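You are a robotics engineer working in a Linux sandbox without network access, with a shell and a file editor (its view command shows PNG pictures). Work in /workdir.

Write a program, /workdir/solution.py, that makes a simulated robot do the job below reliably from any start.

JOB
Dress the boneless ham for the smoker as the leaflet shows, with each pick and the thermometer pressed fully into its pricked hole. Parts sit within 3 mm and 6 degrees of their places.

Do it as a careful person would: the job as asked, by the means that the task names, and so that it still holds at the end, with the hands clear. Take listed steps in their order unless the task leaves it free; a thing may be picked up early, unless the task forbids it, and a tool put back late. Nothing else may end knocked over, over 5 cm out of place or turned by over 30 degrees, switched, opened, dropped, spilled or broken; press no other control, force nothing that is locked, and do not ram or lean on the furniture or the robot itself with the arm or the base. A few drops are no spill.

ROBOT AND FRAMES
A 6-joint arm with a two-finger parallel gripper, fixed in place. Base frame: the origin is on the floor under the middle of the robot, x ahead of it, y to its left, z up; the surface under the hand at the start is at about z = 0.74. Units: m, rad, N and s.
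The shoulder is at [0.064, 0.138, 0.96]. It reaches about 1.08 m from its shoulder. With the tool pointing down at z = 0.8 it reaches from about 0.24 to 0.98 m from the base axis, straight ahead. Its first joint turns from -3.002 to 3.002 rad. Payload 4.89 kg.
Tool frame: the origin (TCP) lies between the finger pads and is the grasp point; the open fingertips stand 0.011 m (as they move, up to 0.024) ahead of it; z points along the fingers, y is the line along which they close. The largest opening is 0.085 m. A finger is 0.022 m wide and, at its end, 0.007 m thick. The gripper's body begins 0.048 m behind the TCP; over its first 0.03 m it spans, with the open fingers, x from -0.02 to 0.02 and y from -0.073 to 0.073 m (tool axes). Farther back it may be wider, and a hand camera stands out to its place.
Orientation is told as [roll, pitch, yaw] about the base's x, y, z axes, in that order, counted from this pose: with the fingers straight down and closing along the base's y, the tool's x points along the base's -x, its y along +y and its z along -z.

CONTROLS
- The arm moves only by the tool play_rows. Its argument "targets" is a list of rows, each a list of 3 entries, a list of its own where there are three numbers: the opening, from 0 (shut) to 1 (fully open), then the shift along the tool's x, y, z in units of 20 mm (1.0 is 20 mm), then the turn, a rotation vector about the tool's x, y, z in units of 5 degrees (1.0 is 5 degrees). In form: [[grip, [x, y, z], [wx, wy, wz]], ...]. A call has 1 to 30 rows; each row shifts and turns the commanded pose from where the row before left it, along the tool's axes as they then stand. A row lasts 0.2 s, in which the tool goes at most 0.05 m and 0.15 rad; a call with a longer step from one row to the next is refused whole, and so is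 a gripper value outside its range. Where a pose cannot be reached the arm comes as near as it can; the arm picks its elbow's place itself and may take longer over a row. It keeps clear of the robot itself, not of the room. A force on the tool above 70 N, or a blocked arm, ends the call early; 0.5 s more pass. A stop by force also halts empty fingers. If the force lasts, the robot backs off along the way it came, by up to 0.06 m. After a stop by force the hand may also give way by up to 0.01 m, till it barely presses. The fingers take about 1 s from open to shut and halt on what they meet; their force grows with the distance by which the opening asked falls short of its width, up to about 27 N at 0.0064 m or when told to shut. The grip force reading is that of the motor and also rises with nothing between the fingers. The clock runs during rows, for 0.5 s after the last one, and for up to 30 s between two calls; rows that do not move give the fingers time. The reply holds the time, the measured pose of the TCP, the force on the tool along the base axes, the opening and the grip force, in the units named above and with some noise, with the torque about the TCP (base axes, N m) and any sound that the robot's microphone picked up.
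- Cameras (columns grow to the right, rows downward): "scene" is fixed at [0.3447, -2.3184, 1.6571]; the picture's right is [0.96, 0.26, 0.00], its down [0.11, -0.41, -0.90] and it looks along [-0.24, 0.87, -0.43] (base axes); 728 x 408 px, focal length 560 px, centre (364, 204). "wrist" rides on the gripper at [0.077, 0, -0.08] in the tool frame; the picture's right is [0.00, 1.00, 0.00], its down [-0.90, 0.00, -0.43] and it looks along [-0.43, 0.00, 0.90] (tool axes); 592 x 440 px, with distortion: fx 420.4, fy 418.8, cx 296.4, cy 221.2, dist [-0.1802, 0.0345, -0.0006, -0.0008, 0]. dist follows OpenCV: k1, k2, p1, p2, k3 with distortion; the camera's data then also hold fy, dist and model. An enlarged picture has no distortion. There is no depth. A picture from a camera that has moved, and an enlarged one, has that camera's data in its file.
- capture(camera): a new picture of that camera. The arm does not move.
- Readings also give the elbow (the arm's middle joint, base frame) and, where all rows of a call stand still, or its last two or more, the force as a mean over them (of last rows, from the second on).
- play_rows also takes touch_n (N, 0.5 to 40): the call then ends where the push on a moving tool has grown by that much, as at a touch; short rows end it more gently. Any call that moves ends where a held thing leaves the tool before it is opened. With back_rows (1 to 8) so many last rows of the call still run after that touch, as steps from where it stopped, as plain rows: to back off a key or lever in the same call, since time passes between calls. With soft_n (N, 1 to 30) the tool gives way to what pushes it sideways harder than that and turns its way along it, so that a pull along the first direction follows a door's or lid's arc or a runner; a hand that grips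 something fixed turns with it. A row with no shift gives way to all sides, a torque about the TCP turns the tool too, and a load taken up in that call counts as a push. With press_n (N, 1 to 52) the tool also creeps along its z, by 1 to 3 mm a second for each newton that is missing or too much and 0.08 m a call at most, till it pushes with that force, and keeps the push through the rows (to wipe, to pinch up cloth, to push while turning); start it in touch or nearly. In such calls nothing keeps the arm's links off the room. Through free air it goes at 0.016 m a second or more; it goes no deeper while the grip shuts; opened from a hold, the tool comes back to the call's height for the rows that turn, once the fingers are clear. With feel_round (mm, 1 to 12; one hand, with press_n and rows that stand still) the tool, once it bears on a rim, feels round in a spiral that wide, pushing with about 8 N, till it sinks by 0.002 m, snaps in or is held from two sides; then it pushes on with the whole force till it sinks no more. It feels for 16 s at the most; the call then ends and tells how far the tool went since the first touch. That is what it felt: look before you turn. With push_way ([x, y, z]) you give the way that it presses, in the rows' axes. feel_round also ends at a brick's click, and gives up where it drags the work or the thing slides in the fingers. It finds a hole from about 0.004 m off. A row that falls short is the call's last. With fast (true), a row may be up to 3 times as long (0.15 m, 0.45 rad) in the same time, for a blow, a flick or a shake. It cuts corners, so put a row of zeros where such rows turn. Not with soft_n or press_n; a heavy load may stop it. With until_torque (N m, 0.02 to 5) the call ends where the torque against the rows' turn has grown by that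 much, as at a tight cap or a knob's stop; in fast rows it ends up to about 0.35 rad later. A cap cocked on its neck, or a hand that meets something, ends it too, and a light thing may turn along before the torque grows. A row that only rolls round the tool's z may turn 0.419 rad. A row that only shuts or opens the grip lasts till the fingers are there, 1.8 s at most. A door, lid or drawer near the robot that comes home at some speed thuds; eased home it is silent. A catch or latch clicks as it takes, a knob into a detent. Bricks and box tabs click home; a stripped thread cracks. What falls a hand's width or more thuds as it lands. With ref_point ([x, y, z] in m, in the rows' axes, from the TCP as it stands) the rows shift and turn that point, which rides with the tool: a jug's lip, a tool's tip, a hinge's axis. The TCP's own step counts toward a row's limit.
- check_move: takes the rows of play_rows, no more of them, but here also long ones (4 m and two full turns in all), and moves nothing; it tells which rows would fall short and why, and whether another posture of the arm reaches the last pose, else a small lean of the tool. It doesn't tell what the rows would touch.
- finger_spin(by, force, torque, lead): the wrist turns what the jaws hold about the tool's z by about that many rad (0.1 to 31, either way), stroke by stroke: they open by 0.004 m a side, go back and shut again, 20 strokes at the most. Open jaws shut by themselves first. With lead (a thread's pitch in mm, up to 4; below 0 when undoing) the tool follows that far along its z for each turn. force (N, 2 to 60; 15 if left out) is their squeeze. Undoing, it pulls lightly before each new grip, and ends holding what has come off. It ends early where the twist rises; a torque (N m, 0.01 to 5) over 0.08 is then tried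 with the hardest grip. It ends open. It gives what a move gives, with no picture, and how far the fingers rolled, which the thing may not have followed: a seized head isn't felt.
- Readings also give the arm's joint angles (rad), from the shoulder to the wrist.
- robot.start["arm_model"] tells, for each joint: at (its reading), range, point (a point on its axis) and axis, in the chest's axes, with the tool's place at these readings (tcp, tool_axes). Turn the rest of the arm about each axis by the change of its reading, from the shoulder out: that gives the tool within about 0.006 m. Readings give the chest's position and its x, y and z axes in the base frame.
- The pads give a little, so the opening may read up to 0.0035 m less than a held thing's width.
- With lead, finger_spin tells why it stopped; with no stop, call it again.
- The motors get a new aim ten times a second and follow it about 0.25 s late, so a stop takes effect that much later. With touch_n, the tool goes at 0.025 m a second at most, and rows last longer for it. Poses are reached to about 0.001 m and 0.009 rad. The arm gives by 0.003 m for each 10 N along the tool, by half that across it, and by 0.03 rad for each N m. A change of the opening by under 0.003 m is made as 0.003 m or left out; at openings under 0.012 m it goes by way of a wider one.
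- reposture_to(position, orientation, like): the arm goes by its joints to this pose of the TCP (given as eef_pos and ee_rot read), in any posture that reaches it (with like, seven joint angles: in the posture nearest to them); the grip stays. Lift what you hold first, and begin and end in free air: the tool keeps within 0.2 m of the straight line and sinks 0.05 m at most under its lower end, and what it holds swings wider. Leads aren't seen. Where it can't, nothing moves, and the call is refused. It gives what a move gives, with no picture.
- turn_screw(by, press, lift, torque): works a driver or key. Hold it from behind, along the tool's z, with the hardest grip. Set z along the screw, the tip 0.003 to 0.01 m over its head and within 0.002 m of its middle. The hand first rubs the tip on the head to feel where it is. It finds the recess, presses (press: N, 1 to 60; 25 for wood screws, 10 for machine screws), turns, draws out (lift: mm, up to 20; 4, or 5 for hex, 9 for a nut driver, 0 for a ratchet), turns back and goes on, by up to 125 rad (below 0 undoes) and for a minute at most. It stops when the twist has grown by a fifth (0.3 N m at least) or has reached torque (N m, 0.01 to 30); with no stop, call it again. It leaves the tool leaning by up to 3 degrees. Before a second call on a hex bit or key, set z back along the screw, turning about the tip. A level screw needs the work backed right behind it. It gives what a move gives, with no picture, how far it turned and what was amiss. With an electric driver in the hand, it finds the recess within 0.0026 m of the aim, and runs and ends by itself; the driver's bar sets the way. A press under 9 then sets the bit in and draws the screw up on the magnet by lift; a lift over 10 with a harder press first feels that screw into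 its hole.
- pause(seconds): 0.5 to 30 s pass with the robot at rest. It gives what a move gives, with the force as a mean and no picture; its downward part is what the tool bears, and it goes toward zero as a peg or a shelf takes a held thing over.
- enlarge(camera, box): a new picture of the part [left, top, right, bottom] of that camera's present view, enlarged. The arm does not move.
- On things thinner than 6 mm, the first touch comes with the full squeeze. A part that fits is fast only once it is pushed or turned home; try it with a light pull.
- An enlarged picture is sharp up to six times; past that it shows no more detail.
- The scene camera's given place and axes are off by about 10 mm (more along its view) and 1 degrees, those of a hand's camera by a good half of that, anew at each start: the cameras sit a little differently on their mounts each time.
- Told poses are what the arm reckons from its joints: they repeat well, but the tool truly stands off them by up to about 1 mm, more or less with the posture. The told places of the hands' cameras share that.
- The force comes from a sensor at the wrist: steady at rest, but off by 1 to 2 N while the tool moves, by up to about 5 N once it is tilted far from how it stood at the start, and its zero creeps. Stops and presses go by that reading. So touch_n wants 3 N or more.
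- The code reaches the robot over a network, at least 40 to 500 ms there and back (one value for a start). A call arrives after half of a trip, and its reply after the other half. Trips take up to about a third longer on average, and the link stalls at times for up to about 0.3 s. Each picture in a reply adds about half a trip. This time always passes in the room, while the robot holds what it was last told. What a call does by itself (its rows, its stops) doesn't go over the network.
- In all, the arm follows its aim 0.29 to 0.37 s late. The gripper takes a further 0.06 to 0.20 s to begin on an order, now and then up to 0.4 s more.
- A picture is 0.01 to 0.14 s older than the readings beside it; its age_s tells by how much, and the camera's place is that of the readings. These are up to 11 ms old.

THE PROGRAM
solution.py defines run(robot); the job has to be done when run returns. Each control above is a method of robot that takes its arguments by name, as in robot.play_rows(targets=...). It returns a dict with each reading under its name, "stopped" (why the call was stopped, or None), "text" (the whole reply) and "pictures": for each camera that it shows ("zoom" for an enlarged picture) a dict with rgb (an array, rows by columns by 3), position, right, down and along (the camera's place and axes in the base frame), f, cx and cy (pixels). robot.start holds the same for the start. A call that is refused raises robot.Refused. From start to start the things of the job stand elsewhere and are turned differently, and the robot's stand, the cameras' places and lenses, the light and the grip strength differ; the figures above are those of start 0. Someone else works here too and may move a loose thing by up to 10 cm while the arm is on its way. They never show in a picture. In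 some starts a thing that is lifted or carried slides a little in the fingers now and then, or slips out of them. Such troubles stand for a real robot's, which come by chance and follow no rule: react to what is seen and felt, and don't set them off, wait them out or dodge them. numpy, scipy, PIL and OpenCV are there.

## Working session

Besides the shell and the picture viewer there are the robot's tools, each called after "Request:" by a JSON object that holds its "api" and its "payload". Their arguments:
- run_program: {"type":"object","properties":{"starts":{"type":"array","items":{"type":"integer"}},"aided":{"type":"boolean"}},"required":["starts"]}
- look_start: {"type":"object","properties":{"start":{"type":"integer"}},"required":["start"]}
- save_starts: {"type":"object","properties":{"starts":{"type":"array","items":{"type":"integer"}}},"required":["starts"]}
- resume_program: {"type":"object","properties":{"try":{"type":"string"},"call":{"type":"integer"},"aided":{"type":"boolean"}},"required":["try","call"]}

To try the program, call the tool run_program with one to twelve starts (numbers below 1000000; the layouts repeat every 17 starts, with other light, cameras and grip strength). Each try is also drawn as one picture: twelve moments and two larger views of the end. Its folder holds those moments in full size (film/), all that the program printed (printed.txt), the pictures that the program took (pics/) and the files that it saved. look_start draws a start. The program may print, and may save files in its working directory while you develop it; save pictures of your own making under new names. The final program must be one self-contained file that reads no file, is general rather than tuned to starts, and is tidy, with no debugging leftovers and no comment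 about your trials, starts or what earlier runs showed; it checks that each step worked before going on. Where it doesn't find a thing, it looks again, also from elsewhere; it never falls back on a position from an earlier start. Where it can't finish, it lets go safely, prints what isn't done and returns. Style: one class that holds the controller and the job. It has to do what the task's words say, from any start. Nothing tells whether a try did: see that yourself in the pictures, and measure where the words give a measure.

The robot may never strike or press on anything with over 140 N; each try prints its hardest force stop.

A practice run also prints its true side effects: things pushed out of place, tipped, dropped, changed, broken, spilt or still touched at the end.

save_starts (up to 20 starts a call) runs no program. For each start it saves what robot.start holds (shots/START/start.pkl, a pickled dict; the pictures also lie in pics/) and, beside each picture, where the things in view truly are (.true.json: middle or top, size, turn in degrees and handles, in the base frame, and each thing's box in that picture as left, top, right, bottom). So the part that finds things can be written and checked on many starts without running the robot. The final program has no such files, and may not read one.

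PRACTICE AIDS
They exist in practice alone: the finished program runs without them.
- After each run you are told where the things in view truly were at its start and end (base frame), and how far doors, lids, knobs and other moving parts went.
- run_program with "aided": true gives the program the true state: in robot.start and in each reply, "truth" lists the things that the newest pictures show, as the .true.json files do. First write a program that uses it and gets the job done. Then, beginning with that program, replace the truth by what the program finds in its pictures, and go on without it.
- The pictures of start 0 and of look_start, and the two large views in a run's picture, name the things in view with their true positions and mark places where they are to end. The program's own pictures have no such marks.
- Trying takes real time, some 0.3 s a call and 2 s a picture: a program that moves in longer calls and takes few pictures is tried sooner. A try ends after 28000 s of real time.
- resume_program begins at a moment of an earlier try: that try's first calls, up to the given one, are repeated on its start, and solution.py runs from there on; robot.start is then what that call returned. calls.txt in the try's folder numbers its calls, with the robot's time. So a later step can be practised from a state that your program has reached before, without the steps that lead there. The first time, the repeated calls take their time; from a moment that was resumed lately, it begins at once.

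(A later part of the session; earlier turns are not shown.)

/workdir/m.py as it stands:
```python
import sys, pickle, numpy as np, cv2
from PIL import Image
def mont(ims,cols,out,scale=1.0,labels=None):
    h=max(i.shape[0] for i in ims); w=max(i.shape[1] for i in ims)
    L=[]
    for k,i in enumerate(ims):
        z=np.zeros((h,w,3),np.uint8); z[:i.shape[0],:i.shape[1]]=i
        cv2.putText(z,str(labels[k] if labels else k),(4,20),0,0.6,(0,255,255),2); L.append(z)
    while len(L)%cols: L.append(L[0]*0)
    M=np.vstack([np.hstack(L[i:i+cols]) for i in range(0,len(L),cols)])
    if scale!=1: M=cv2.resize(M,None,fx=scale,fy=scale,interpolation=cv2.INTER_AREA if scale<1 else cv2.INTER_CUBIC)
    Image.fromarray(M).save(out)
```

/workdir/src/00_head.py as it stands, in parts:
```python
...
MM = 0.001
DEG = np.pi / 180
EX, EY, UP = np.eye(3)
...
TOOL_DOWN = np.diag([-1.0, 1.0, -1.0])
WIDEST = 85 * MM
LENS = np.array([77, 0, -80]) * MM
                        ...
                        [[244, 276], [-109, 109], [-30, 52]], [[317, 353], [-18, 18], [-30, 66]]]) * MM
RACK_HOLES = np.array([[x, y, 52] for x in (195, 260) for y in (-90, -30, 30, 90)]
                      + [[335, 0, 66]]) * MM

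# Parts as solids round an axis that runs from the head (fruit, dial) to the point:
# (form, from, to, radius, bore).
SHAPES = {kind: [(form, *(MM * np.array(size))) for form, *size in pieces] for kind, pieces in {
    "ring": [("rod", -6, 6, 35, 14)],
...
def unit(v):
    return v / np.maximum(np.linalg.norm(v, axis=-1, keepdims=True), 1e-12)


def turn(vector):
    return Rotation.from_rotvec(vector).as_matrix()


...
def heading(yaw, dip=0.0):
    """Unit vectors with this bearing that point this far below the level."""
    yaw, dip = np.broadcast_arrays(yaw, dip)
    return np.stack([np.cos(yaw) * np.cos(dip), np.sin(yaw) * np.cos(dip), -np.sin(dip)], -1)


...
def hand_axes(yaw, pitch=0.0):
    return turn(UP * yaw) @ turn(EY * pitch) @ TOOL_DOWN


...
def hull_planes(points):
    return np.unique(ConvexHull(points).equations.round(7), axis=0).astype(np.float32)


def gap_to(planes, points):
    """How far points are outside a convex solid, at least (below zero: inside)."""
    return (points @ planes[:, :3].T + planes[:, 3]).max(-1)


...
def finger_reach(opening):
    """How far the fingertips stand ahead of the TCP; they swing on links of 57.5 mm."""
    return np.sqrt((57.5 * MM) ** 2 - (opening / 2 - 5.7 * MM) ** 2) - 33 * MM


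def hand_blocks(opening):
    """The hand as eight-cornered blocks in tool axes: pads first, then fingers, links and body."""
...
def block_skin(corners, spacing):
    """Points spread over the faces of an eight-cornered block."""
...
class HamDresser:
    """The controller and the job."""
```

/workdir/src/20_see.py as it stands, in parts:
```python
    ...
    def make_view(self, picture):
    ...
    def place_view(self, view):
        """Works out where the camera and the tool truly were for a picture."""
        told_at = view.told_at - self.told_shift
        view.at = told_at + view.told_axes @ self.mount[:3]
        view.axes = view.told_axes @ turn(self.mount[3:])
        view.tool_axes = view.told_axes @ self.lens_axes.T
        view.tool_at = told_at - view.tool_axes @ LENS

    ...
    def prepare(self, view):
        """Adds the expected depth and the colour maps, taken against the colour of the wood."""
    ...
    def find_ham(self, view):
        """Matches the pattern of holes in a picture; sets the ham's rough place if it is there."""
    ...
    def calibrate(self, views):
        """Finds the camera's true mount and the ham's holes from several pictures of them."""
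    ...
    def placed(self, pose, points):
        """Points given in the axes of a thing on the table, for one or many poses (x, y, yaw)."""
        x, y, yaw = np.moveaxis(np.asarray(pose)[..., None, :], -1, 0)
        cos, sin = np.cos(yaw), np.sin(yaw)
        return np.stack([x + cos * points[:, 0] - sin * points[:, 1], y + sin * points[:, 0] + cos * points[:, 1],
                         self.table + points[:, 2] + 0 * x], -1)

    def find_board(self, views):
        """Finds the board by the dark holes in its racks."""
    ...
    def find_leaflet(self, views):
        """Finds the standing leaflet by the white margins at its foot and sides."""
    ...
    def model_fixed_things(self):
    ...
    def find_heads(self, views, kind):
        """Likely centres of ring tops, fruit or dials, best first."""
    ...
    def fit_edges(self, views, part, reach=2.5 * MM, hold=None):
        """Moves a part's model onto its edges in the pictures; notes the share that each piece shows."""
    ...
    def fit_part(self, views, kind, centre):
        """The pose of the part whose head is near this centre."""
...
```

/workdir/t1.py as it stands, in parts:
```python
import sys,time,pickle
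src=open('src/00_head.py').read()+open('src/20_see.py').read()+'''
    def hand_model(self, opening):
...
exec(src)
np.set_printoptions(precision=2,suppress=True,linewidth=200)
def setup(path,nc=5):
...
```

```bash
cd /workdir; python - <<'E'
s=open('src/00_head.py').read()
s=s.replace('''RACK_HOLES = np.array([[x, y, 52] for x in (195, 260) for y in (-90, -30, 30, 90)]
                      + [[335, 0, 66]]) * MM
''','''RACK_HOLES = np.array([[x, y, 52] for x in (195, 260) for y in (-90, -30, 30, 90)]
                      + [[335, 0, 66]]) * MM

# The leaflet on its stand: width, length and slope.
LEAFLET = (0.42, 0.32, 55 * DEG)
''')
open('src/00_head.py','w').write(s)
E
cat > src/10_move.py <<'E'

    def __init__(self, robot):
        self.robot = robot
        self.rng = np.random.default_rng(0)
        self.read(robot.start)
        self.learn_arm(robot.start)
        self.asked = WIDEST
        self.mount, self.told_shift, self.lens_axes = np.zeros(6), np.zeros(3), np.eye(3)
        self.wood = None
        self.hands = {}
        self.solids = {}
        self.parts = []
        self.held = None

    # ---------------------------------------------------------------- the arm and the hand

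    def read(self, reply):
        self.at = np.array(reply["eef_pos"], float)
        self.axes = Rotation.from_euler("xyz", reply["ee_rot"]).as_matrix() @ TOOL_DOWN
        self.force = np.array(reply["ft_force"], float)
        self.opening = reply["grip_width"]
        self.stopped = reply["stopped"]

    def learn_arm(self, start):
        """Takes the arm's link lengths and joint ranges from its model."""
        model = start["arm_model"]
        point, side = np.array(model["point"]), np.array(model["axis"][1])

        def span(a, b):
            return np.linalg.norm(np.cross(point[b] - point[a], side))

        self.arm = Record(pivot=np.array(start["chest position"]) + point[0] @ np.array(start["chest axes"]),
                          offset=(point[5] - point[0]) @ side, upper=span(1, 3), fore=span(3, 4),
                          wrist=span(5, 6), tool=np.linalg.norm(model["tcp"] - point[6]),
                          most_roll=model["range"][6][1], most_bend=model["range"][3][1])

    def posture(self, at, way):
        """Where the arm's joints stand with the TCP at this place and the fingers pointing this way."""
        arm = self.arm
        wrist = at - arm.tool * way
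        flat = wrist - arm.pivot
        radius = np.hypot(flat[..., 0], flat[..., 1])
        pan = np.arctan2(flat[..., 1], flat[..., 0]) - np.arcsin(np.minimum(arm.offset / radius, 1))
        ahead, side = heading(pan), heading(pan + np.pi / 2)
        link = unit(np.cross(way, side))
        knuckle = wrist - arm.wrist * link
        out, high = ((knuckle - arm.pivot) * ahead).sum(-1), (knuckle - arm.pivot)[..., 2]
        span = np.hypot(out, high)
        bend = np.arccos(np.clip((span ** 2 - arm.upper ** 2 - arm.fore ** 2) / (2 * arm.upper * arm.fore), -1, 1))
        lift = np.arctan2(high, out) + np.arctan2(arm.fore * np.sin(bend), arm.upper + arm.fore * np.cos(bend))
        return Record(wrist=wrist, knuckle=knuckle, link=link, side=side, elbow=arm.pivot + arm.upper * heading(pan, -lift),
                      reachable=(radius > arm.offset + 0.08) & (out > 0.17) & (bend > 0.3) & (bend < arm.most_bend - 0.2))

    def roll_of(self, at, axes):
        """The angle of the arm's last joint at these poses."""
        link = self.posture(at, axes[..., 2]).link
        return np.arctan2((link * axes[..., 1]).sum(-1), -(link * axes[..., 0]).sum(-1))

    def hand_model(self, opening):
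        key = round(opening / MM)
        if key not in self.hands:
            blocks = hand_blocks(key * MM)
            self.hands[key] = Record(planes=[hull_planes(block) for block in blocks], blocks=blocks)
        return self.hands[key]

    def play(self, places, axes, **options):
        """Takes the tool through these poses, one a row; tells whether it got to the end."""
        for first in range(0, len(places), 30):
            rows, last_at, last_axes = [], self.at, self.axes
            for at, now in zip(places[first:first + 30], axes[first:first + 30]):
                spin = Rotation.from_matrix(last_axes.T @ now).as_rotvec()
                rows.append([float(self.asked / WIDEST), ((at - last_at) @ last_axes / (20 * MM)).tolist(),
                             (spin / (5 * DEG)).tolist()])
                last_at, last_axes = at, now
            self.read(self.robot.play_rows(targets=rows, **options))
            if self.stopped:
                return False
        return True

    def slide(self, at, axes=None, step=20 * MM, **options):
        """Moves the tool in a straight line."""
        spin = np.zeros(3) if axes is None else Rotation.from_matrix(self.axes.T @ axes).as_rotvec()
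        count = int(max(np.linalg.norm(at - self.at) / step, np.linalg.norm(spin) / 0.1)) + 1
        shares = np.arange(1, count + 1)[:, None] / count
        return self.play(self.at + shares * (at - self.at), self.axes @ turn(shares * spin), **options)

    def set_grip(self, opening):
        self.asked = float(np.clip(opening, 0, WIDEST))
        self.play([self.at] * 2, [self.axes] * 2)

    def swing(self, start, end):
        """Poses on an arc round the arm's foot, with the last joint turning within its range."""
        flat = np.array([start[0], end[0]]) - self.arm.pivot
        ends = np.c_[np.hypot(flat[:, 0], flat[:, 1]), np.arctan2(flat[:, 1], flat[:, 0]), flat[:, 2],
                     [self.roll_of(*start), self.roll_of(*end)], [start[1][:, 2], end[1][:, 2]]]

        def poses(shares):
            values = ends[0] + shares[:, None] * (ends[1] - ends[0])
            at = self.arm.pivot + values[:, :1] * heading(values[:, 1]) + values[:, 2:3] * UP
            way = unit(values[:, 4:])
            link = self.posture(at, way).link
            x = -np.cos(values[:, 3:4]) * link - np.sin(values[:, 3:4]) * np.cross(way, link)
            return at, np.stack([x, np.cross(way, x), way], -1)

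        fine = np.linspace(0, 1, 60)
        at, axes = poses(fine)
        spins = Rotation.from_matrix(axes[:-1].transpose(0, 2, 1) @ axes[1:]).magnitude()
        rows = np.r_[0, np.cumsum(np.maximum(np.linalg.norm(np.diff(at, axis=0), axis=1) / 0.04, spins / 0.12) + 1e-6)]
        return poses(np.interp(np.linspace(0, rows[-1], int(rows[-1]) + 2)[1:], rows, fine))
E
cat > dev_common.py <<'E'

import pickle, time
np.set_printoptions(precision=1,suppress=True,linewidth=200)
class Dev(HamDresser):
    def travel(s,at,axes,height=1.0):
        top=max(height,min(s.at[2],at[2]))
        if s.at[2]<top: s.slide(np.r_[s.at[:2],top],step=0.04)
        s.play(*s.swing((s.at,s.axes),(np.r_[at[:2],max(top,at[2])],axes)))
        s.slide(at,axes,step=0.03)
    def shot(s,box=None):
        s.read(s.robot.pause(seconds=0.5))
        o=s.robot.capture(camera='wrist') if box is None else s.robot.enlarge(camera='wrist',box=box)
        pic=list(o['pictures'].values())[0]
        s.truth=o.get('truth') or []
        if not hasattr(s,'log'): s.log=[]; s.seen={}
        for t in s.truth: s.seen[tuple(t['centre'])]=t
        s.log.append(dict(pic=pic,p=s.at.copy(),R=s.axes.copy(),truth=o.get('truth'),w=s.opening))
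        return s.make_view(pic)
    def look(s,eye,yaw,pitch=25.4):
        R=hand_axes(yaw*DEG,pitch*DEG); s.travel(np.array(eye)-R@LENS,R); return s.shot()
    def P(s,u,v,z): return np.r_[s.ham.at[:2],0]+turn(UP*s.ham.yaw)@[u,v,z]
    def begin(s):
        V=[s.look([0.45,0.45,1.27],45)]; assert s.find_ham(V[0])
        for u,v,z,y,p in [(0,.03,1.08,45,25.4),(.04,-.02,1.08,135,10),(-.04,-.02,1.08,-45,10),(0,-.16,1.05,45,-20)]+[(u,v,1.17,45,25.4) for u,v in [(-0.28,-0.04),(0.10,0.13),(0.2275,-0.04),(0.42,0.13)]]:
            V.append(s.look(s.P(u,v,z),y,p))
        assert s.calibrate(V)
        for v in V: s.place_view(v)
        s.find_board(V[5:]); s.find_leaflet(V[5:]); s.model_fixed_things()
        for v in [V[5]]+V: s.prepare(v)
        s.V=V
    def close(s,kind,c):
        Y=turn(UP*s.ham.yaw)
        W=[s.prepare(s.look(c+Y@[0,0.04,0.27],45)),s.prepare(s.look(c+Y@[0,-0.10,0.23],45,-5))]
        H=s.find_heads(W+s.V[5:],kind); at=min(H,key=lambda h:np.linalg.norm(h[0]-c))[0]
        p=s.fit_part(W+s.V[5:],kind,at); print(kind,'fit',p.at*1000,p.axis.round(2).tolist(),round(p.merit,2),'truth',c*1000)
        return p
    def say(s,*a): print(*a,'p',s.at*1000,'F',s.force,'w',round(s.opening*1000,1),s.stopped or '')
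    def save(s): pickle.dump(s.log,open('log.pkl','wb'))
E
cat > exp1.py <<'E'
def run(robot):
    s=Dev(robot)
    try: job(s)
    finally: s.save()
def job(s):
    s.begin()
    T=list(s.seen.values())
    # ring
    t=[t for t in T if 'ring' in t['name'] and t['tilt']==0][0]; c=np.array(t['centre'])
    R=hand_axes(0)
    s.travel(c+UP*0.08,R); s.say('above')
    at=c+UP*(finger_reach(0.068)-0.004)
    s.slide(at,R); s.say('down',at*1000)
    s.set_grip(0); s.say('shut'); s.shot()
    s.slide(at+UP*0.12); s.say('lifted'); s.shot()
    g=s.holes[1]+UP*0.006+(at-c)
    s.travel(g+UP*0.03,hand_axes(s.ham.yaw+45*DEG)); s.say('over'); s.shot()
    s.slide(g-UP*0.004,touch_n=4); s.say('touch',g*1000)
    s.set_grip(0.08); s.say('open'); s.slide(s.at+UP*0.08); s.shot()
    print([t for t in s.truth if 'ring' in t['name']], s.holes[1]*1000)
    s.set_grip(WIDEST)
    # pick
    for kind,hole in (('cherry',1),('kumquat',8)):
        def room(t):
            c=np.array(t['centre']); return min(gap_to(s.solids[n],c) for n in ('ham','inner rack','outer rack','block','leaflet'))
        t=max([t for t in T if kind in t['name'] and t['tilt']>60],key=room)
        p=s.close(kind,np.array(t['centre']))
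        yaw=np.arctan2(p.axis[1],p.axis[0]); tilt=55*DEG
        R=hand_axes(yaw+np.pi,tilt)
        print('yaw',yaw/DEG,'z',R[:,2].round(2).tolist(),'x',R[:,0].round(2).tolist(),s.posture(p.at,R[:,2]).reachable,s.roll_of(p.at,R))
        at=p.at-R[:,2]*(finger_reach(0.022)-0.004)+R[:,0]*0.004
        s.set_grip(0.04)
        s.travel(at+UP*0.05,R); s.say('above'); s.shot()
        s.slide(at,R,touch_n=5); s.say('down',at*1000); s.shot()
        s.set_grip(0); s.say('shut'); s.shot()
        rel=Record(at=(p.at-s.at)@s.axes,axis=p.axis@s.axes)
        s.slide(at+UP*0.15); s.say('lifted'); v=s.prepare(s.shot())
        q=s.fit_edges([v],Record(kind=kind,at=v.tool_at+v.tool_axes@rel.at,axis=v.tool_axes@rel.axis))
        print('rel',rel.at*1000,rel.axis.round(3).tolist()); rel=Record(at=(q.at-v.tool_at)@v.tool_axes,axis=q.axis@v.tool_axes); print('fit',rel.at*1000,rel.axis.round(3).tolist(),q.match.round(2).tolist())
        R=hand_axes(s.ham.yaw+90*DEG); R=turn(Rotation.align_vectors([-UP],[R@rel.axis])[0].as_rotvec())@R
        L={'cherry':0.046,'kumquat':0.05}[kind]
        g=s.holes[hole]-R@(rel.at+rel.axis*L)
        s.travel(g+UP*0.02,R); s.slide(g+UP*0.003,R); s.say('over',g*1000); s.shot()
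        for d in range(0,24,3):
            s.slide(g-UP*d*MM,R,touch_n=15); s.read(s.robot.pause(seconds=0.5)); s.say('depth',d)
            if abs(s.force[2])>25: break
        s.shot()
        s.set_grip(0.04); s.say('open'); s.shot()
        s.slide(s.at-R[:,2]*0.05); s.shot(); print([t for t in s.truth if kind in t['name']])
        s.set_grip(0)
        R=hand_axes(s.ham.yaw+90*DEG)
        top=s.holes[hole]+UP*(finger_reach(0)+L+0.026+(0.004 if kind=='kumquat' else 0))
        s.travel(top+UP*0.005,R); s.slide(top-UP*0.04,touch_n=3); s.say('knob',top*1000)
        for k in range(16):
            s.slide(s.at-UP*0.003); s.read(s.robot.pause(seconds=0.5)); s.say('press',round((top-s.at)[2]*1000,1))
            if abs(s.force[2])>30: break
        s.slide(s.at+UP*0.06); s.set_grip(WIDEST); s.look(s.P(0,-0.16,1.05),45,-20); print([t for t in s.truth if kind in t['name']],s.holes[hole]*1000)
E
cat > build.sh <<'E'
#!/bin/bash
cat src/*.py "$@" > solution.py
E
chmod +x build.sh; ./build.sh dev_common.py exp1.py; python -c "import solution"
export OMP_NUM_THREADS=1; python - <<'E'
import pickle,numpy as np
from solution import *
S=pickle.load(open('shots/1/start.pkl','rb'))
h=HamDresser(Record(start=S)); print(h.arm)
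L=pickle.load(open('runs/007_start1/log.pkl','rb'))
for e in L[:8]:
    print(np.round(e['q'],2).tolist(), round(float(h.roll_of(e['p'],e['R'])),2), h.posture(e['p'],e['R'][:,2]).reachable)
print(h.posture(h.at,h.axes[:,2]).elbow*1000,S['elbow'])
a,R=h.swing((L[2]['p'],L[2]['R']),(L[3]['p'],L[3]['R'])); print(len(a),a[-1]-L[3]['p'],np.abs(R[-1]-L[3]['R']).max())
E
python - <<'E'
import pickle,numpy as np
exec(open('/workdir/t1.py').read().split('np.set_print')[0].replace("'src/","'/workdir/src/"))
for s in [1,2,4,5,8,9,10,11,13,14]:
    try: P=pickle.load(open(f'/workdir/tmp/parts{s}.pkl','rb'))
    except: continue
    print(s,[(p.kind[0],(p.at[:2]*1000).round().tolist(),round(np.degrees(np.arctan2(p.axis[1],p.axis[0])))) for p in P if p.kind=='cherry'])
E
```

```text
namespace(pivot=array([0.1, 0. , 1. ]), offset=np.float64(0.13403379), upper=np.float64(0.4250125753034262), fore=np.float64(0.3919894267527096), wrist=np.float64(0.14141412041098653), tool=np.float64(0.14210017593233304), most_roll=3.05433, most_bend=2.86234)
[0.66, 0.66, 0.0, 0.57, 0.79, 1.63, -0.11] -0.12 True
[0.48, 0.56, 0.0, 1.23, 1.36, 1.7, -0.28] -0.29 True
[0.49, 0.1, 0.0, 1.89, 2.05, 1.74, -1.88] -1.91 True
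[0.39, 0.04, 0.0, 1.99, 2.21, 1.58, -3.06] -3.06 True
[0.24, -0.14, 0.0, 2.19, 2.35, 1.4, -0.52] -0.47 True
[0.88, 0.41, 0.0, 1.21, 1.19, 1.53, 0.09] 0.1 True
[0.86, 1.08, 0.0, 0.06, 0.7, 1.54, 0.07] 0.07 True
[0.4, 1.03, 0.0, 0.16, 0.77, 1.73, -0.35] -0.37 True
[ -49.   -21.5 1370.3] [-0.0339, -0.0109, 1.374]
10 [0. 0. 0.] 1.1102230246251565e-16
1 [('c', [725.0, 280.0], -29), ('c', [500.0, 55.0], -86), ('c', [511.0, 110.0], 125), ('c', [652.0, 199.0], 169)]
2 [('c', [607.0, 328.0], 31), ('c', [538.0, 99.0], -52), ('c', [392.0, 145.0], -167), ('c', [434.0, 131.0], -66)]
4 [('c', [657.0, 260.0], 64), ('c', [498.0, 117.0], -70), ('c', [433.0, 185.0], 96), ('c', [546.0, 306.0], 110)]
5 [('c', [560.0, 201.0], 27), ('c', [662.0, 321.0], 29), ('c', [464.0, 169.0], -179), ('c', [461.0, 291.0], -90)]
8 [('c', [460.0, 266.0], -133), ('c', [712.0, 249.0], -108), ('c', [397.0, 252.0], -136), ('c', [398.0, 163.0], 158)]
9 [('c', [653.0, -2.0], -71), ('c', [800.0, 234.0], -130), ('c', [575.0, 41.0], -111), ('c', [502.0, 120.0], 102)]
10 [('c', [662.0, 208.0], -65), ('c', [575.0, 199.0], 122), ('c', [663.0, 465.0], 35), ('c', [622.0, 241.0], -5)]
11 [('c', [676.0, -3.0], -4), ('c', [723.0, 292.0], 132), ('c', [424.0, 126.0], -136), ('c', [491.0, 142.0], -85)]
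13 [('c', [669.0, 132.0], -2), ('c', [542.0, 216.0], -24), ('c', [506.0, 649.0], 141), ('c', [740.0, 213.0], -53)]
14 [('c', [577.0, 430.0], 163), ('c', [327.0, 215.0], 65), ('c', [528.0, 315.0], 28), ('c', [393.0, 186.0], -148)]
```

```bash
cd /workdir; python - <<'E'
s=open('src/10_move.py').read()
s=s.replace('''        point, side = np.array(model["point"]), np.array(model["axis"][1])

        def span(a, b):
            return np.linalg.norm(np.cross(point[b] - point[a], side))

        self.arm = Record(pivot=np.array(start["chest position"]) + point[0] @ np.array(start["chest axes"]),
                          offset=(point[5] - point[0]) @ side, upper=span(1, 3), fore=span(3, 4),
                          wrist=span(5, 6), tool=np.linalg.norm(model["tcp"] - point[6]),
''','''        point, axis = np.array(model["point"]), np.array(model["axis"])
        upper, fore = np.linalg.norm(np.cross(point[[3, 4]] - point[[1, 3]], axis[1]), axis=1)
        self.arm = Record(pivot=np.array(start["chest position"]) + point[0] @ np.array(start["chest axes"]),
                          offset=(point[5] - point[0]) @ axis[1], upper=upper, fore=fore,
                          wrist=abs((point[6] - point[5]) @ axis[5]), tool=(model["tcp"] - point[5]) @ axis[6],
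''')
open('src/10_move.py','w').write(s)
E
./build.sh dev_common.py exp1.py
export OMP_NUM_THREADS=1; python - <<'E'
import pickle,numpy as np
from solution import *
S=pickle.load(open('shots/1/start.pkl','rb'))
h=HamDresser(Record(start=S)); print(h.arm)
L=pickle.load(open('runs/007_start1/log.pkl','rb'))
for e in L[:8]:
    print(np.round(e['q'],2).tolist(), round(float(h.roll_of(e['p'],e['R'])),2), h.posture(e['p'],e['R'][:,2]).reachable)
print(h.posture(h.at,h.axes[:,2]).elbow*1000,S['elbow'])
for s in [1,2,4,5,8,9,10,11,13,14]:
    P=pickle.load(open(f'tmp/parts{s}.pkl','rb'))
    print(s,[(p.kind[0],(p.at[:2]*1000).round().tolist(),round(np.degrees(np.arctan2(p.axis[1],p.axis[0])))) for p in P if p.kind=='kumquat'][:4])
E
```

```text
namespace(pivot=array([0.1, 0. , 1. ]), offset=np.float64(0.13403379), upper=np.float64(0.4250125753034262), fore=np.float64(0.3919894267527096), wrist=np.float64(0.10000389000000001), tool=np.float64(0.24209068), most_roll=3.05433, most_bend=2.86234)
[0.66, 0.66, 0.0, 0.57, 0.79, 1.63, -0.11] -0.11 True
[0.48, 0.56, 0.0, 1.23, 1.36, 1.7, -0.28] -0.28 True
[0.49, 0.1, 0.0, 1.89, 2.05, 1.74, -1.88] -1.88 True
[0.39, 0.04, 0.0, 1.99, 2.21, 1.58, -3.06] -3.06 True
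[0.24, -0.14, 0.0, 2.19, 2.35, 1.4, -0.52] -0.52 True
[0.88, 0.41, 0.0, 1.21, 1.19, 1.53, 0.09] 0.09 True
[0.86, 1.08, 0.0, 0.06, 0.7, 1.54, 0.07] 0.07 False
[0.4, 1.03, 0.0, 0.16, 0.77, 1.73, -0.35] -0.35 False
[ -32.9  -18.3 1374.4] [-0.0339, -0.0109, 1.374]
1 [('k', [665.0, 62.0], -157), ('k', [761.0, 117.0], 35), ('k', [713.0, 38.0], -83), ('k', [592.0, 13.0], -86)]
2 [('k', [604.0, 38.0], 146), ('k', [654.0, 243.0], -33), ('k', [643.0, 119.0], -23), ('k', [523.0, 41.0], 130)]
4 [('k', [590.0, 119.0], 70), ('k', [696.0, 380.0], -51), ('k', [400.0, 159.0], -6), ('k', [592.0, 222.0], 48)]
5 [('k', [625.0, 425.0], 120), ('k', [666.0, 193.0], -30), ('k', [361.0, 246.0], 135), ('k', [541.0, 138.0], 85)]
8 [('k', [633.0, 358.0], -50), ('k', [556.0, 126.0], 137), ('k', [536.0, 244.0], -145), ('k', [485.0, 63.0], 165)]
9 [('k', [743.0, 255.0], -50), ('k', [577.0, 86.0], 38), ('k', [691.0, 15.0], 39), ('k', [451.0, 111.0], -9)]
10 [('k', [676.0, 264.0], 11), ('k', [779.0, 205.0], -99), ('k', [446.0, 324.0], 102), ('k', [793.0, 361.0], -100)]
11 [('k', [711.0, 367.0], -29), ('k', [731.0, 90.0], 11), ('k', [726.0, 25.0], 114), ('k', [499.0, 76.0], 62)]
13 [('k', [663.0, 243.0], -88), ('k', [695.0, 451.0], 83), ('k', [528.0, 185.0], 12), ('k', [438.0, 259.0], -94)]
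14 [('k', [705.0, 369.0], -50), ('k', [610.0, 140.0], -107), ('k', [548.0, 158.0], -145), ('k', [421.0, 143.0], -167)]
```

```bash
cd /workdir; python - <<'E'
s=open('dev_common.py').read()
s+='''    def clr(s,at,R,w):
        P=np.vstack([block_skin(b,0.004) for b in hand_blocks(w)])@R.T+at
        return min(gap_to(pl,P).min() for pl in s.solids.values())
    def easy(s,kind,tilt,n=1):
        best=[]
        for at,_ in s.find_heads(s.V[5:],kind)[:4]:
            p=s.fit_part(s.V[5:],kind,at); R=hand_axes(np.arctan2(p.axis[1],p.axis[0])+np.pi,tilt)
            if abs(p.axis[2])<0.5 and s.posture(p.at,R[:,2]).reachable and abs(s.roll_of(p.at,R))<3: best.append((s.clr(p.at+UP*0.03,R,0.04),p))
        best.sort(key=lambda e:-e[0]); print([round(b[0]*1000) for b in best])
        return best[0][1]
'''
open('dev_common.py','w').write(s)
s=open('exp1.py').read()
a=s.index("        def room(t)"); b=s.index("        yaw=np.arctan2")
s=s[:a]+"        p=s.close(kind,s.easy(kind,55*DEG).at)\n"+s[b:]
s=s.replace("R=hand_axes(s.ham.yaw+90*DEG); R=turn(","R=hand_axes(s.ham.yaw+90*DEG+(np.pi if hole==8 else 0)*0); R=turn(")
open('exp1.py','w').write(s)
E
./build.sh dev_common.py exp1.py
export OMP_NUM_THREADS=1; python - <<'E'
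import pickle,numpy as np
from solution import *
S=pickle.load(open('shots/1/start.pkl','rb'))
h=HamDresser(Record(start=S))
R=hand_axes(np.pi,55*DEG); print(R[:,2].round(2).tolist(),R[:,0].round(2).tolist())
for s in [1,2,4,5,8,9,10,11,13,14]:
    L=pickle.load(open(f'runs/007_start{s}/log.pkl','rb'))
    h=Dev(Record(start=S)); V=[]
    for e in L:
        h.at,h.axes,h.opening=e['p'],e['R'],e.get('w') or 0.085; V.append(h.make_view(e['pic']))
    h.find_ham(V[0]); h.calibrate(V[:13]); [h.place_view(v) for v in V]; h.find_board(V[5:13]); h.find_leaflet(V[5:13]); h.model_fixed_things()
    out=[]
    for p in pickle.load(open(f'tmp/parts{s}.pkl','rb')):
        if p.kind=='ring' or p.merit<0.7: continue
        R=hand_axes(np.arctan2(p.axis[1],p.axis[0])+np.pi,55*DEG)
        ok=h.posture(p.at,R[:,2]).reachable and abs(h.roll_of(p.at,R))<3
        out.append(f"{p.kind[0]}{h.clr(p.at+UP*0.012,R,0.04)*1000:.0f}{'' if ok else 'x'}")
    print(s,out)
E
```

```text
[0.82, -0.0, -0.57] [0.57, -0.0, 0.82]
1 ['c-25', 'c-11', 'c-14', 'c0', 'k-13', 'k-16', 'k-17', 'k-13', 't-4x']
2 ['c-14', 'c-3', 'c-14', 'c-13', 'k-0', 'k-7', 'k-17', 'k0', 't11', 't11', 't9']
4 ['c-12', 'c-11', 'c-10', 'c1', 'k0', 'k-6', 'k-4x', 'k-16', 't9', 't3', 't10']
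5 ['c-7', 'c-15', 'c-3', 'c-14', 'k-16', 'k-17', 't-1x', 't-3x', 't1x', 't2x']
8 ['c-33', 'c0', 'c-41', 'c-3', 'k0', 'k-16', 'k-0', 't16', 't3', 't10']
9 ['c-11', 'c-7x', 'c-14', 'c-7', 'k-14', 'k-16', 'k-0', 'k-6x', 't5x', 't-3x', 't-17']
10 ['c-14', 'c-8', 'c-40x', 'k-14', 'k-5', 'k-12x', 't10', 't18']
11 ['c1x', 'c-13', 'c-15', 'c-42', 'k1', 'k-18', 'k1', 't11', 't14', 't11', 't16']
13 ['c0x', 'c-10', 'c-27', 'c-17', 'k-15', 'k-7x', 'k-23', 't6', 't-16']
14 ['c-3', 'c1x', 'c-16x', 'c-15', 'k-0', 'k-16', 'k-12', 'k-10', 't-11', 't-11', 't-17']
```

```bash
cd /workdir; cat > exp1.py <<'E'
def run(robot):
    s=Dev(robot)
    try: job(s)
    finally: s.save()
def inhand(s,kind,rel,tag):
    v=s.prepare(s.shot())
    q=Record(kind=kind,at=v.tool_at+v.tool_axes@rel.at,axis=v.tool_axes@rel.axis)
    best=None
    for a in (-12,0,12):
        q=s.fit_edges([v],Record(kind=kind,at=v.tool_at+v.tool_axes@rel.at,axis=v.tool_axes@turn(EY*a*DEG)@rel.axis,quality=0))
        if best is None or q.quality>best.quality: best=q
    q=best
    new=Record(at=(q.at-v.tool_at)@v.tool_axes,axis=q.axis@v.tool_axes)
    print(tag,'rel',rel.at*1000,rel.axis.round(3).tolist(),'fit',new.at*1000,new.axis.round(3).tolist(),q.match.round(2).tolist())
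    for t in s.truth:
        if kind in t['name'] and np.linalg.norm(t['centre']-s.at)<0.05: print('   truth centre in tool',(t['centre']-v.tool_at)@v.tool_axes*1000,'tilt',t['tilt'],'mine',(new.at+new.axis*0.01)*1000,round(np.arccos(-q.axis[2])/DEG,1))
    return new
def job(s):
    s.begin()
    T=list(s.seen.values())
    t=[t for t in T if 'ring' in t['name'] and t['tilt']==0][0]; c=np.array(t['centre'])
    R=hand_axes(0)
    s.travel(c+UP*0.08,R); s.say('above')
    at=c+UP*(finger_reach(0.068)-0.004)
    s.slide(at,R); s.say('down',at*1000)
    s.set_grip(0); s.say('shut'); s.shot()
    s.slide(at+UP*0.12); s.say('lifted')
    g=s.holes[1]+UP*0.006+(at-c)
    s.travel(g+UP*0.03,hand_axes(s.ham.yaw+45*DEG)); s.say('over'); s.shot()
    s.slide(g-UP*0.004,touch_n=4); s.say('touch',g*1000)
    s.set_grip(0.08); s.say('open'); s.slide(s.at+UP*0.08); s.shot()
    print([t for t in s.truth if 'ring' in t['name']], s.holes[1]*1000)
    s.set_grip(WIDEST)
    for kind,hole in (('cherry',1),('kumquat',8)):
        p=s.close(kind,s.easy(kind,0).at)
        yaw=np.arctan2(p.axis[1],p.axis[0])
        R=hand_axes(yaw+np.pi,0)
        at=p.at-R[:,2]*(finger_reach(0.022)-0.007)
        s.set_grip(0.036)
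        s.travel(at+UP*0.05,R)
        s.slide(at,R,touch_n=5); s.say('down',at*1000)
        rel=Record(at=(p.at-s.at)@s.axes,axis=p.axis@s.axes)
        s.set_grip(0); s.say('shut')
        s.slide(at+UP*0.15); s.say('lifted'); rel=inhand(s,kind,rel,'lifted')
        # pivot on the block, tip toward -v
        out=heading(s.board[2]-np.pi/2); top=s.placed(s.board,RACK_HOLES)[8]
        K={'cherry':0.020,'kumquat':0.023}[kind]
        R=hand_axes(s.board[2]+np.pi/2); c=top+out*(0.018+K-0.002)+UP*0.002
        s.travel(c-R@rel.at+UP*0.025,R); s.slide(c-R@rel.at,R,step=0.005); s.say('knob on'); s.shot()
        for a in (15,30,45):
            R=hand_axes(s.board[2]+np.pi/2,a*DEG); s.slide(c-R@rel.at,R); s.read(s.robot.pause(seconds=0.5)); s.say('pivot',a)
        s.shot()
        s.slide(s.at+UP*0.1); rel.axis=heading(s.board[2]-np.pi/2,12*DEG)@R; rel=inhand(s,kind,rel,'pivoted')
        R=hand_axes(s.ham.yaw+90*DEG); R=turn(Rotation.align_vectors([-UP],[R@rel.axis])[0].as_rotvec())@R
        L={'cherry':0.046,'kumquat':0.05}[kind]
        g=s.holes[hole]-R@(rel.at+rel.axis*L)
        s.travel(g+UP*0.02,R); s.slide(g+UP*0.003,R); s.say('over',g*1000); inhand(s,kind,rel,'over')
        for d in range(0,20,2):
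            s.slide(g-UP*d*MM,R,touch_n=15); s.read(s.robot.pause(seconds=0.5)); s.say('depth',d)
            if abs(s.force[2])>25: break
        inhand(s,kind,rel,'in')
        s.set_grip(0.04); s.say('open')
        s.slide(s.at-R[:,2]*0.05); s.shot(); print([t for t in s.truth if kind in t['name']])
        s.set_grip(0)
        R=hand_axes(s.ham.yaw+90*DEG)
        top=s.holes[hole]+UP*(finger_reach(0)+L+0.026+(0.004 if kind=='kumquat' else 0))
        s.travel(top+UP*0.005,R); s.slide(top-UP*0.04,touch_n=3); s.say('knob',round((top-s.at)[2]*1000,1))
        for k in range(12):
            s.slide(s.at-UP*0.004); s.read(s.robot.pause(seconds=0.5)); s.say('press',round((top-s.at)[2]*1000,1),s.reply.get('sound',''))
            if abs(s.force[2])>30: break
        print(s.reply['text'])
        s.slide(s.at+UP*0.06); s.set_grip(WIDEST); s.look(s.P(0,-0.16,1.05),45,-20); print([t for t in s.truth if kind in t['name']],s.holes[hole]*1000)
E
cat >> dev_common.py <<'E'
    def read(s,reply):
        s.reply=reply; HamDresser.read(s,reply)
E
./build.sh dev_common.py exp1.py; python -c "import solution"
```

```text
(no output)
```

Request:
{"api": "run_program", "payload": {"starts": [11], "aided": true}}

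```text
start 11: the program ran to its end; ended at 336 s after 264 calls; force stops 4, the hardest at 70 N; side effects: garnish ring0 broken; garnish cherry2 broken; picture: runs/008_start11/film.png
truly, at the start (base frame, m): pineapple ring middle [0.269, 0.59, 0.758], turned -2.0 degrees; pineapple ring middle [0.258, 0.431, 0.758], turned -104.0 degrees; pineapple ring middle [0.12, 0.517, 0.758], turned -79.0 degrees; cherry pick middle [0.492, 0.132, 0.764], turned -175.0 degrees; cherry pick middle [0.685, -0.003, 0.752], turned 78.0 degrees; cherry pick middle [0.417, 0.12, 0.752], turned 126.0 degrees; cherry pick middle [0.717, 0.299, 0.764], turned 42.0 degrees; kumquat pick middle [0.501, 0.085, 0.752], turned -26.0 degrees; kumquat pick middle [0.741, 0.093, 0.762], turned -80.0 degrees; kumquat pick middle [0.723, 0.034, 0.752], turned -150.0 degrees; kumquat pick middle [0.719, 0.363, 0.752], turned 35.0 degrees; meat thermometer middle [0.579, 0.009, 0.757], turned -83.0 degrees
truly, at the end (base frame, m): pineapple ring middle [0.542, 0.372, 0.848], turned 128.0 degrees; pineapple ring middle [0.27, 0.591, 0.758], turned -2.0 degrees; pineapple ring middle [0.258, 0.431, 0.758], turned -104.0 degrees; pineapple ring middle [0.12, 0.517, 0.758], turned -79.0 degrees; cherry pick middle [0.685, -0.003, 0.752], turned 78.0 degrees; cherry pick middle [0.534, 0.365, 0.856], turned 142.0 degrees; cherry pick middle [0.717, 0.299, 0.764], turned 42.0 degrees; kumquat pick middle [0.501, 0.085, 0.752], turned -25.0 degrees; kumquat pick middle [0.741, 0.093, 0.762], turned -80.0 degrees; kumquat pick middle [0.404, 0.224, 0.764], turned 68.0 degrees; kumquat pick middle [0.719, 0.363, 0.752], turned 35.0 degrees; meat thermometer middle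 [0.579, 0.009, 0.757], turned -83.0 degrees; boneless ham middle [0.465, 0.359, 0.797], turned -45.0 degrees; carving board middle [0.458, 0.352, 0.773], turned -45.0 degrees; ham garnish leaflet middle [0.65, 0.59, 0.873], turned -39.0 degrees
 tool [13.4  0.3 17.5] tilt 43 mine [ 1.3  0.3 35.6] 9.2
open p [391.1 284.2 894.9] F [ 0.6 -1.1 -0.2] w 40.0 
[{'name': 'kumquat pick', 'centre': [0.501, 0.085, 0.752], 'size': [0.022, 0.021, 0.08], 'yaw': -25.0, 'tilt': 100, 'foot_top_z': [0.735, 0.77]}, {'name': 'kumquat pick', 'centre': [0.741, 0.093, 0.762], 'size': [0.022, 0.021, 0.08], 'yaw': -80.0, 'tilt': 92, 'foot_top_z': [0.749, 0.776]}, {'name': 'kumquat pick', 'centre': [0.404, 0.224, 0.764], 'size': [0.022, 0.021, 0.08], 'yaw': 68.0, 'tilt': 99, 'foot_top_z': [0.743, 0.785]}, {'name': 'kumquat pick', 'centre': [0.719, 0.363, 0.752], 'size': [0.022, 0.021, 0.08], 'yaw': 35.0, 'tilt': 99, 'foot_top_z': [0.732, 0.772]}]
knob 40.1 p [411.9 305.6 906.1] F [0.2 0.2 0.7] w 0.0 
press 44.2  p [411.7 305.2 902. ] F [ 0.6 -0.1  0.5] w 0.0 
press 48.3  p [411.9 305.5 897.9] F [0.3 0.7 0.4] w 0.0 
press 52.3  p [411.9 305.5 893.9] F [0.1 0.1 1. ] w 0.0 
press 56.3  p [411.7 305.5 889.9] F [0.7 0.7 0.3] w 0.0 
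press 60.4  p [411.9 305.4 885.8] F [0.4 0.4 0.3] w 0.0 
press 64.4  p [411.7 305.4 881.8] F [0.5 0.1 0.4] w 0.0 
press 68.4  p [411.8 305.7 877.8] F [0.5 0.1 0.8] w 0.0 
press 72.6  p [411.6 305.6 873.6] F [0.5 0.3 0.5] w 0.0 
press 76.6  p [412.  305.6 869.6] F [ 0.  -0.1  0.5] w 0.0 
press 80.3  p [411.4 304.6 865.9] F [-0.3 -0.1  1.1] w 0.0 
press 82.4  p [410.9 304.8 863.8] F [-0.5 -0.4  3.6] w 0.0 
press 83.3  p [411.1 305.1 862.9] F [-4.1 -3.4 16.4] w 0.0 
time_s: 326.6
eef_pos: [0.4111, 0.3051, 0.8629]
ee_rot: [-0.002, 0.002, 0.789]
ft_force: [-4.1, -3.4, 16.4]
mean force: [-4.11, -3.33, 16.34]
wrist_torque: [0.0, 0.08, 0.0]
grip_width: 0.0
finger_force: 28.2
joint angles: [0.424, 0.157, 0.0, 2.19, 2.346, 1.573, -0.365]
elbow: [0.1179, 0.034, 1.38]
chest position: [-0.0005, -0.0003, 0.9601]
chest axes: [[1.0, 0.0, 0.0003], [0.0, 1.0, 0.0002], [-0.0003, -0.0002, 1.0]]
stops so far: 4, the hardest at 70 N
[{'name': 'kumquat pick', 'centre': [0.501, 0.085, 0.752], 'size': [0.022, 0.021, 0.08], 'yaw': -25.0, 'tilt': 100, 'foot_top_z': [0.735, 0.77]}, {'name': 'kumquat pick', 'centre': [0.741, 0.093, 0.762], 'size': [0.022, 0.021, 0.08], 'yaw': -80.0, 'tilt': 92, 'foot_top_z': [0.749, 0.776]}, {'name': 'kumquat pick', 'centre': [0.404, 0.224, 0.764], 'size': [0.022, 0.021, 0.08], 'yaw': 68.0, 'tilt': 99, 'foot_top_z': [0.743, 0.785]}, {'name': 'kumquat pick', 'centre': [0.719, 0.363, 0.752], 'size': [0.022, 0.021, 0.08], 'yaw': 35.0, 'tilt': 99, 'foot_top_z': [0.732, 0.772]}] [411.2 304.8 842. ]
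```

```bash
cd /workdir; cut -c1-200 runs/008_start11/printed.txt | head -90; grep -n -i -E "stop|sound|crack|click" runs/008_start11/calls.txt | head -20 | cut -c1-200; sed -n 30,36p runs/008_start11/calls.txt | cut -c1-200
```

```text
above p [374.8 536.7 838.2] F [0.1 0.3 0.9] w 85.3 
down [374.  537.  771.1] p [373.7 537.5 770.4] F [0.2 0.3 0.6] w 85.3 
shut p [373.6 537.3 772.7] F [-0.4 -0.8  4.9] w 59.1 
lifted p [374.3 536.7 888.9] F [ 0.2 -0.1  0.1] w 55.9 
over p [524.5 358.5 891. ] F [0.3 0.2 1. ] w 55.9 
touch [523.5 358.4 861. ] p [523.6 358.6 863.5] F [ 0.3 -0.1  1. ] w 55.9 stopped in row 2: the force on the tool changed by as much as was asked; the commanded pose now lies on the row's line, as far
open p [523.6 358.6 863.5] F [-0.2 -0.1  0.7] w 79.9 
[{'name': 'pineapple ring', 'centre': [0.524, 0.359, 0.848], 'size': [0.068, 0.07, 0.012], 'yaw': 134.0, 'tilt': 0, 'foot_top_z': [0.842, 0.854]}, {'name': 'pineapple ring', 'centre': [0.269, 0.59, 0.
[11, 6, 5, -7]
cherry fit [424.2 126.7 749.3] [-0.72, -0.67, 0.19] 1.08 truth [421.7 126.3 743.8]
down [424.2 126.7 766.5] p [424.6 126.6 766.9] F [ 0.2 -0.1  0.4] w 36.5 
shut p [424.6 126.5 767. ] F [ 0.5 -0.1  0.6] w 14.0 
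lifted p [424.  126.3 916. ] F [ 0.   0.4 -0.1] w 13.2 
lifted rel [ 0.2  0.4 17.6] [0.981, -0.001, -0.193] fit [-4.1 -0.5 22.4] [0.988, 0.05, -0.145] [0.35, 0.63, 0.38]
   truth centre in tool [ 9.5  0.  14.5] tilt 101 mine [ 5.8  0.  21. ] 98.3
knob on p [665.3  85.8 832.3] F [-1.5 -1.   5.5] w 13.2 
pivot 15 p [669.5  90.1 832.6] F [-3.1 -3.4  8.7] w 13.2 
pivot 30 p [674.5  96.2 827. ] F [-0.5 -0.2  6.1] w 13.2 
pivot 45 p [678.   98.  826.7] F [0.8 2.1 6.2] w 12.7 
pivoted rel [-4.1 -0.5 22.4] [0.545, 0.0, 0.839] fit [-2.7 -0.2 19.8] [0.253, -0.009, 0.967] [0.45, 0.62, 0.49]
   truth centre in tool [ 9.2 -0.3 22.2] tilt 99 mine [-0.2 -0.3 29.5] 59.7
over [518.1 353.  906.5] p [518.5 353.  909.3] F [ 0.5 -1.   0.2] w 12.7 
over rel [-2.7 -0.2 19.8] [0.253, -0.009, 0.967] fit [-3.2  0.2 20.6] [0.291, -0.019, 0.956] [0.5, 0.6, 0.42]
   truth centre in tool [ 9.3  0.1 22.1] tilt 40 mine [-0.3  0.  30.1] 2.3
depth 0 p [518.4 352.9 906.5] F [ 0.1 -0.8 -0.1] w 12.7 
depth 2 p [517.5 352.8 904.4] F [ 0.6 -1.2  0. ] w 12.7 
depth 4 p [517.8 353.2 903. ] F [ 0.3 -1.5  1.9] w 13.2 
depth 6 p [518.5 352.8 901.4] F [-0.4 -1.1  3. ] w 13.2 
depth 8 p [518.1 353.2 898.4] F [ 0.4 -1.5  3.6] w 13.2 
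depth 10 p [518.3 353.3 895. ] F [ 0.2 -1.2  0.6] w 12.7 
depth 12 p [518.2 353.4 895. ] F [ 0.3 -0.8 -0.1] w 12.7 
depth 14 p [517.5 352.4 891.9] F [ 0.2 -0.8  0.1] w 13.2 
depth 16 p [517.9 353.2 890.6] F [ 0.  -0.7  0.6] w 12.7 
depth 18 p [518.8 353.3 889.7] F [ 0.  -0.1  3.7] w 13.2 
in rel [-2.7 -0.2 19.8] [0.253, -0.009, 0.967] fit [-2.6  0.1 18.4] [0.342, -0.023, 0.94] [0.5, 0.57, 0.59]
   truth centre in tool [ 9.3  0.4 21.3] tilt 46 mine [ 0.8 -0.1 27.8] 5.5
open p [518.8 353.3 888.2] F [ 0.  -0.6  0. ] w 40.0 
[{'name': 'cherry pick', 'centre': [0.685, -0.003, 0.752], 'size': [0.022, 0.021, 0.072], 'yaw': 78.0, 'tilt': 101, 'foot_top_z': [0.731, 0.774]}, {'name': 'cherry pick', 'centre': [0.521, 0.358, 0.85
knob 40.4 p [523.6 358.1 897.8] F [ 0.1 -0.1  0.5] w 0.0 
press 44.6  p [523.8 358.2 893.6] F [ 0.2 -0.1  0.4] w 0.0 
press 48.4  p [523.8 358.  889.8] F [0.3 0.1 0.7] w 0.0 
press 51.0  p [523.7 358.1 887.2] F [-0.4 -0.1  4.2] w 0.0 
press 51.5  p [524.  358.2 886.7] F [-1.6 -1.1 10.5] w 0.0 
press 52.7  p [524.3 358.  885.5] F [-1.2 -1.  10.5] w 0.0 
press 51.7  p [523.5 357.7 886.5] F [0.2 0.6 4.8] w 0.0 
press 52.9  p [523.  357.8 885.3] F [-3.1 -1.4 12.2] w 0.0 
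press 52.5  p [523.4 357.3 885.7] F [0.2 0.  5.5] w 0.0 
press 53.4  p [523.4 357.2 884.8] F [-2.3 -0.9 12.9] w 0.0 
press 54.9  p [522.7 357.2 883.3] F [-3.6 -1.4 18.8] w 0.0 
press 54.9  p [522.6 357.1 883.3] F [ 0.  -0.3  0.1] w 0.0 
press 58.6  p [522.7 357.  879.6] F [-0.2  0.1  1.4] w 0.0 
time_s: 197.2
eef_pos: [0.5227, 0.357, 0.8796]
ee_rot: [0.009, -0.021, 0.792]
ft_force: [-0.2, 0.1, 1.4]
mean force: [-0.22, -0.1, 1.48]
wrist_torque: [0.0, -0.04, 0.02]
grip_width: 0.0
finger_force: 0.0
joint angles: [0.419, 0.365, 0.0, 1.854, 2.236, 1.557, -0.372]
elbow: [0.196, 0.068, 1.3569]
chest position: [-0.0001, 0.0, 0.9601]
chest axes: [[1.0, 0.0, 0.0], [0.0, 1.0, 0.0], [0.0, 0.0, 1.0]]
stops so far: 4, the hardest at 70 N
[{'name': 'cherry pick', 'centre': [0.685, -0.003, 0.752], 'size': [0.022, 0.021, 0.072], 'yaw': 78.0, 'tilt': 101, 'foot_top_z': [0.731, 0.774]}, {'name': 'cherry pick', 'centre': [0.534, 0.365, 0.85
[18, 12, 12, -1]
kumquat fit [727.6  22.7 749.5] [-0.39, 0.9, 0.18] 1.02 truth [726.5  25.3 750.1]
down [727.6  22.7 766.7] p [728.   22.8 766.8] F [0.  0.1 0.2] w 36.5 
shut p [728.   22.7 766.8] F [-0.3  0.2  0.4] w 19.7 
lifted p [726.3  22.4 916.7] F [ 0.1  0.2 -0.4] w 19.7 
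lifted rel [ 0.1 -0.3 17.3] [0.984, -0.001, -0.18] fit [-4.9  0.2 25.1] [0.984, 0.003, -0.179] [0.57, 0.85, 0.77]
   truth centre in tool [13.1 -0.4 14.5] tilt 99 mine [ 5.   0.2 23.3] 100.2
knob on p [663.5  82.5 832.7] F [ 0.2  0.6 -0.4] w 19.7 
pivot 15 p [667.8  88.1 835.2] F [-1.8 -1.3  3.1] w 19.7 
pivot 30 p [672.1  91.2 835.2] F [-7.9 -4.2 12.7] w 19.7 
pivot 45 p [674.2  92.9 829.6] F [-15.9 -13.7  20. ] w 19.7 
pivoted rel [-4.9  0.2 25.1] [0.545, 0.0, 0.839] fit [-10.1   0.4  33.9] [0.604, 0.002, 0.797] [0.51, 0.58, 0.49]
   truth centre in tool [13.5 -0.  17.9] tilt 125 mine [-4.   0.4 41.9] 81.8
over [391.3 284.4 912.9] p [390.9 285.2 915.9] F [ 0.2 -1.8 -1. ] w 19.7 
over rel [-10.1   0.4  33.9] [0.604, 0.002, 0.797] fit [-12.    0.4  35.6] [0.439, 0.006, 0.899] [0.41, 0.54, 0.52]
   truth centre in tool [13.9  0.5 18. ] tilt 43 mine [-7.7  0.5 44.6] 11.2
depth 0 p [391.4 284.8 914. ] F [ 0.2 -1.4 -0.9] w 19.7 
depth 2 p [391.2 284.  910.3] F [ 1.4 -1.3 -0.5] w 19.7 
depth 4 p [391.4 284.9 908.8] F [ 1.3 -1.6 -0.7] w 19.7 
depth 6 p [390.7 284.1 907. ] F [ 0.9 -1.6 -0.6] w 19.7 
depth 8 p [391.8 284.9 905.2] F [ 1.1 -1.3 -0.7] w 19.7 
depth 10 p [391.  284.1 902.9] F [ 0.8 -1.5 -0.9] w 19.7 
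depth 12 p [391.2 284.  900.7] F [ 0.6 -1.4 -0.7] w 19.7 
depth 14 p [391.6 285.1 899.1] F [ 0.9 -1.6 -0.4] w 19.7 
depth 16 p [391.2 284.  896.1] F [ 0.7 -1.1 -0.9] w 19.7 
30 42.9 s pause
31 43.0 s capture
32 45.0 s play_rows
33 46.9 s play_rows
34 48.0 s pause
35 48.1 s capture
36 49.9 s play_rows
```

```bash
cd /workdir; cat > show.py <<'E'
import sys,pickle
from m import mont
L=pickle.load(open(f'runs/{sys.argv[1]}/log.pkl','rb'))
idx=eval(sys.argv[2]); cols=int(sys.argv[3]) if len(sys.argv)>3 else 4; sc=float(sys.argv[4]) if len(sys.argv)>4 else 0.6
idx=[i for i in idx if i<len(L)]
print(len(L)); mont([L[i]['pic']['rgb'] for i in idx],cols,'tmp/a.png',sc,idx)
E
python show.py 008_start11 "range(9,29)" 5 0.6
```

```text
32
```

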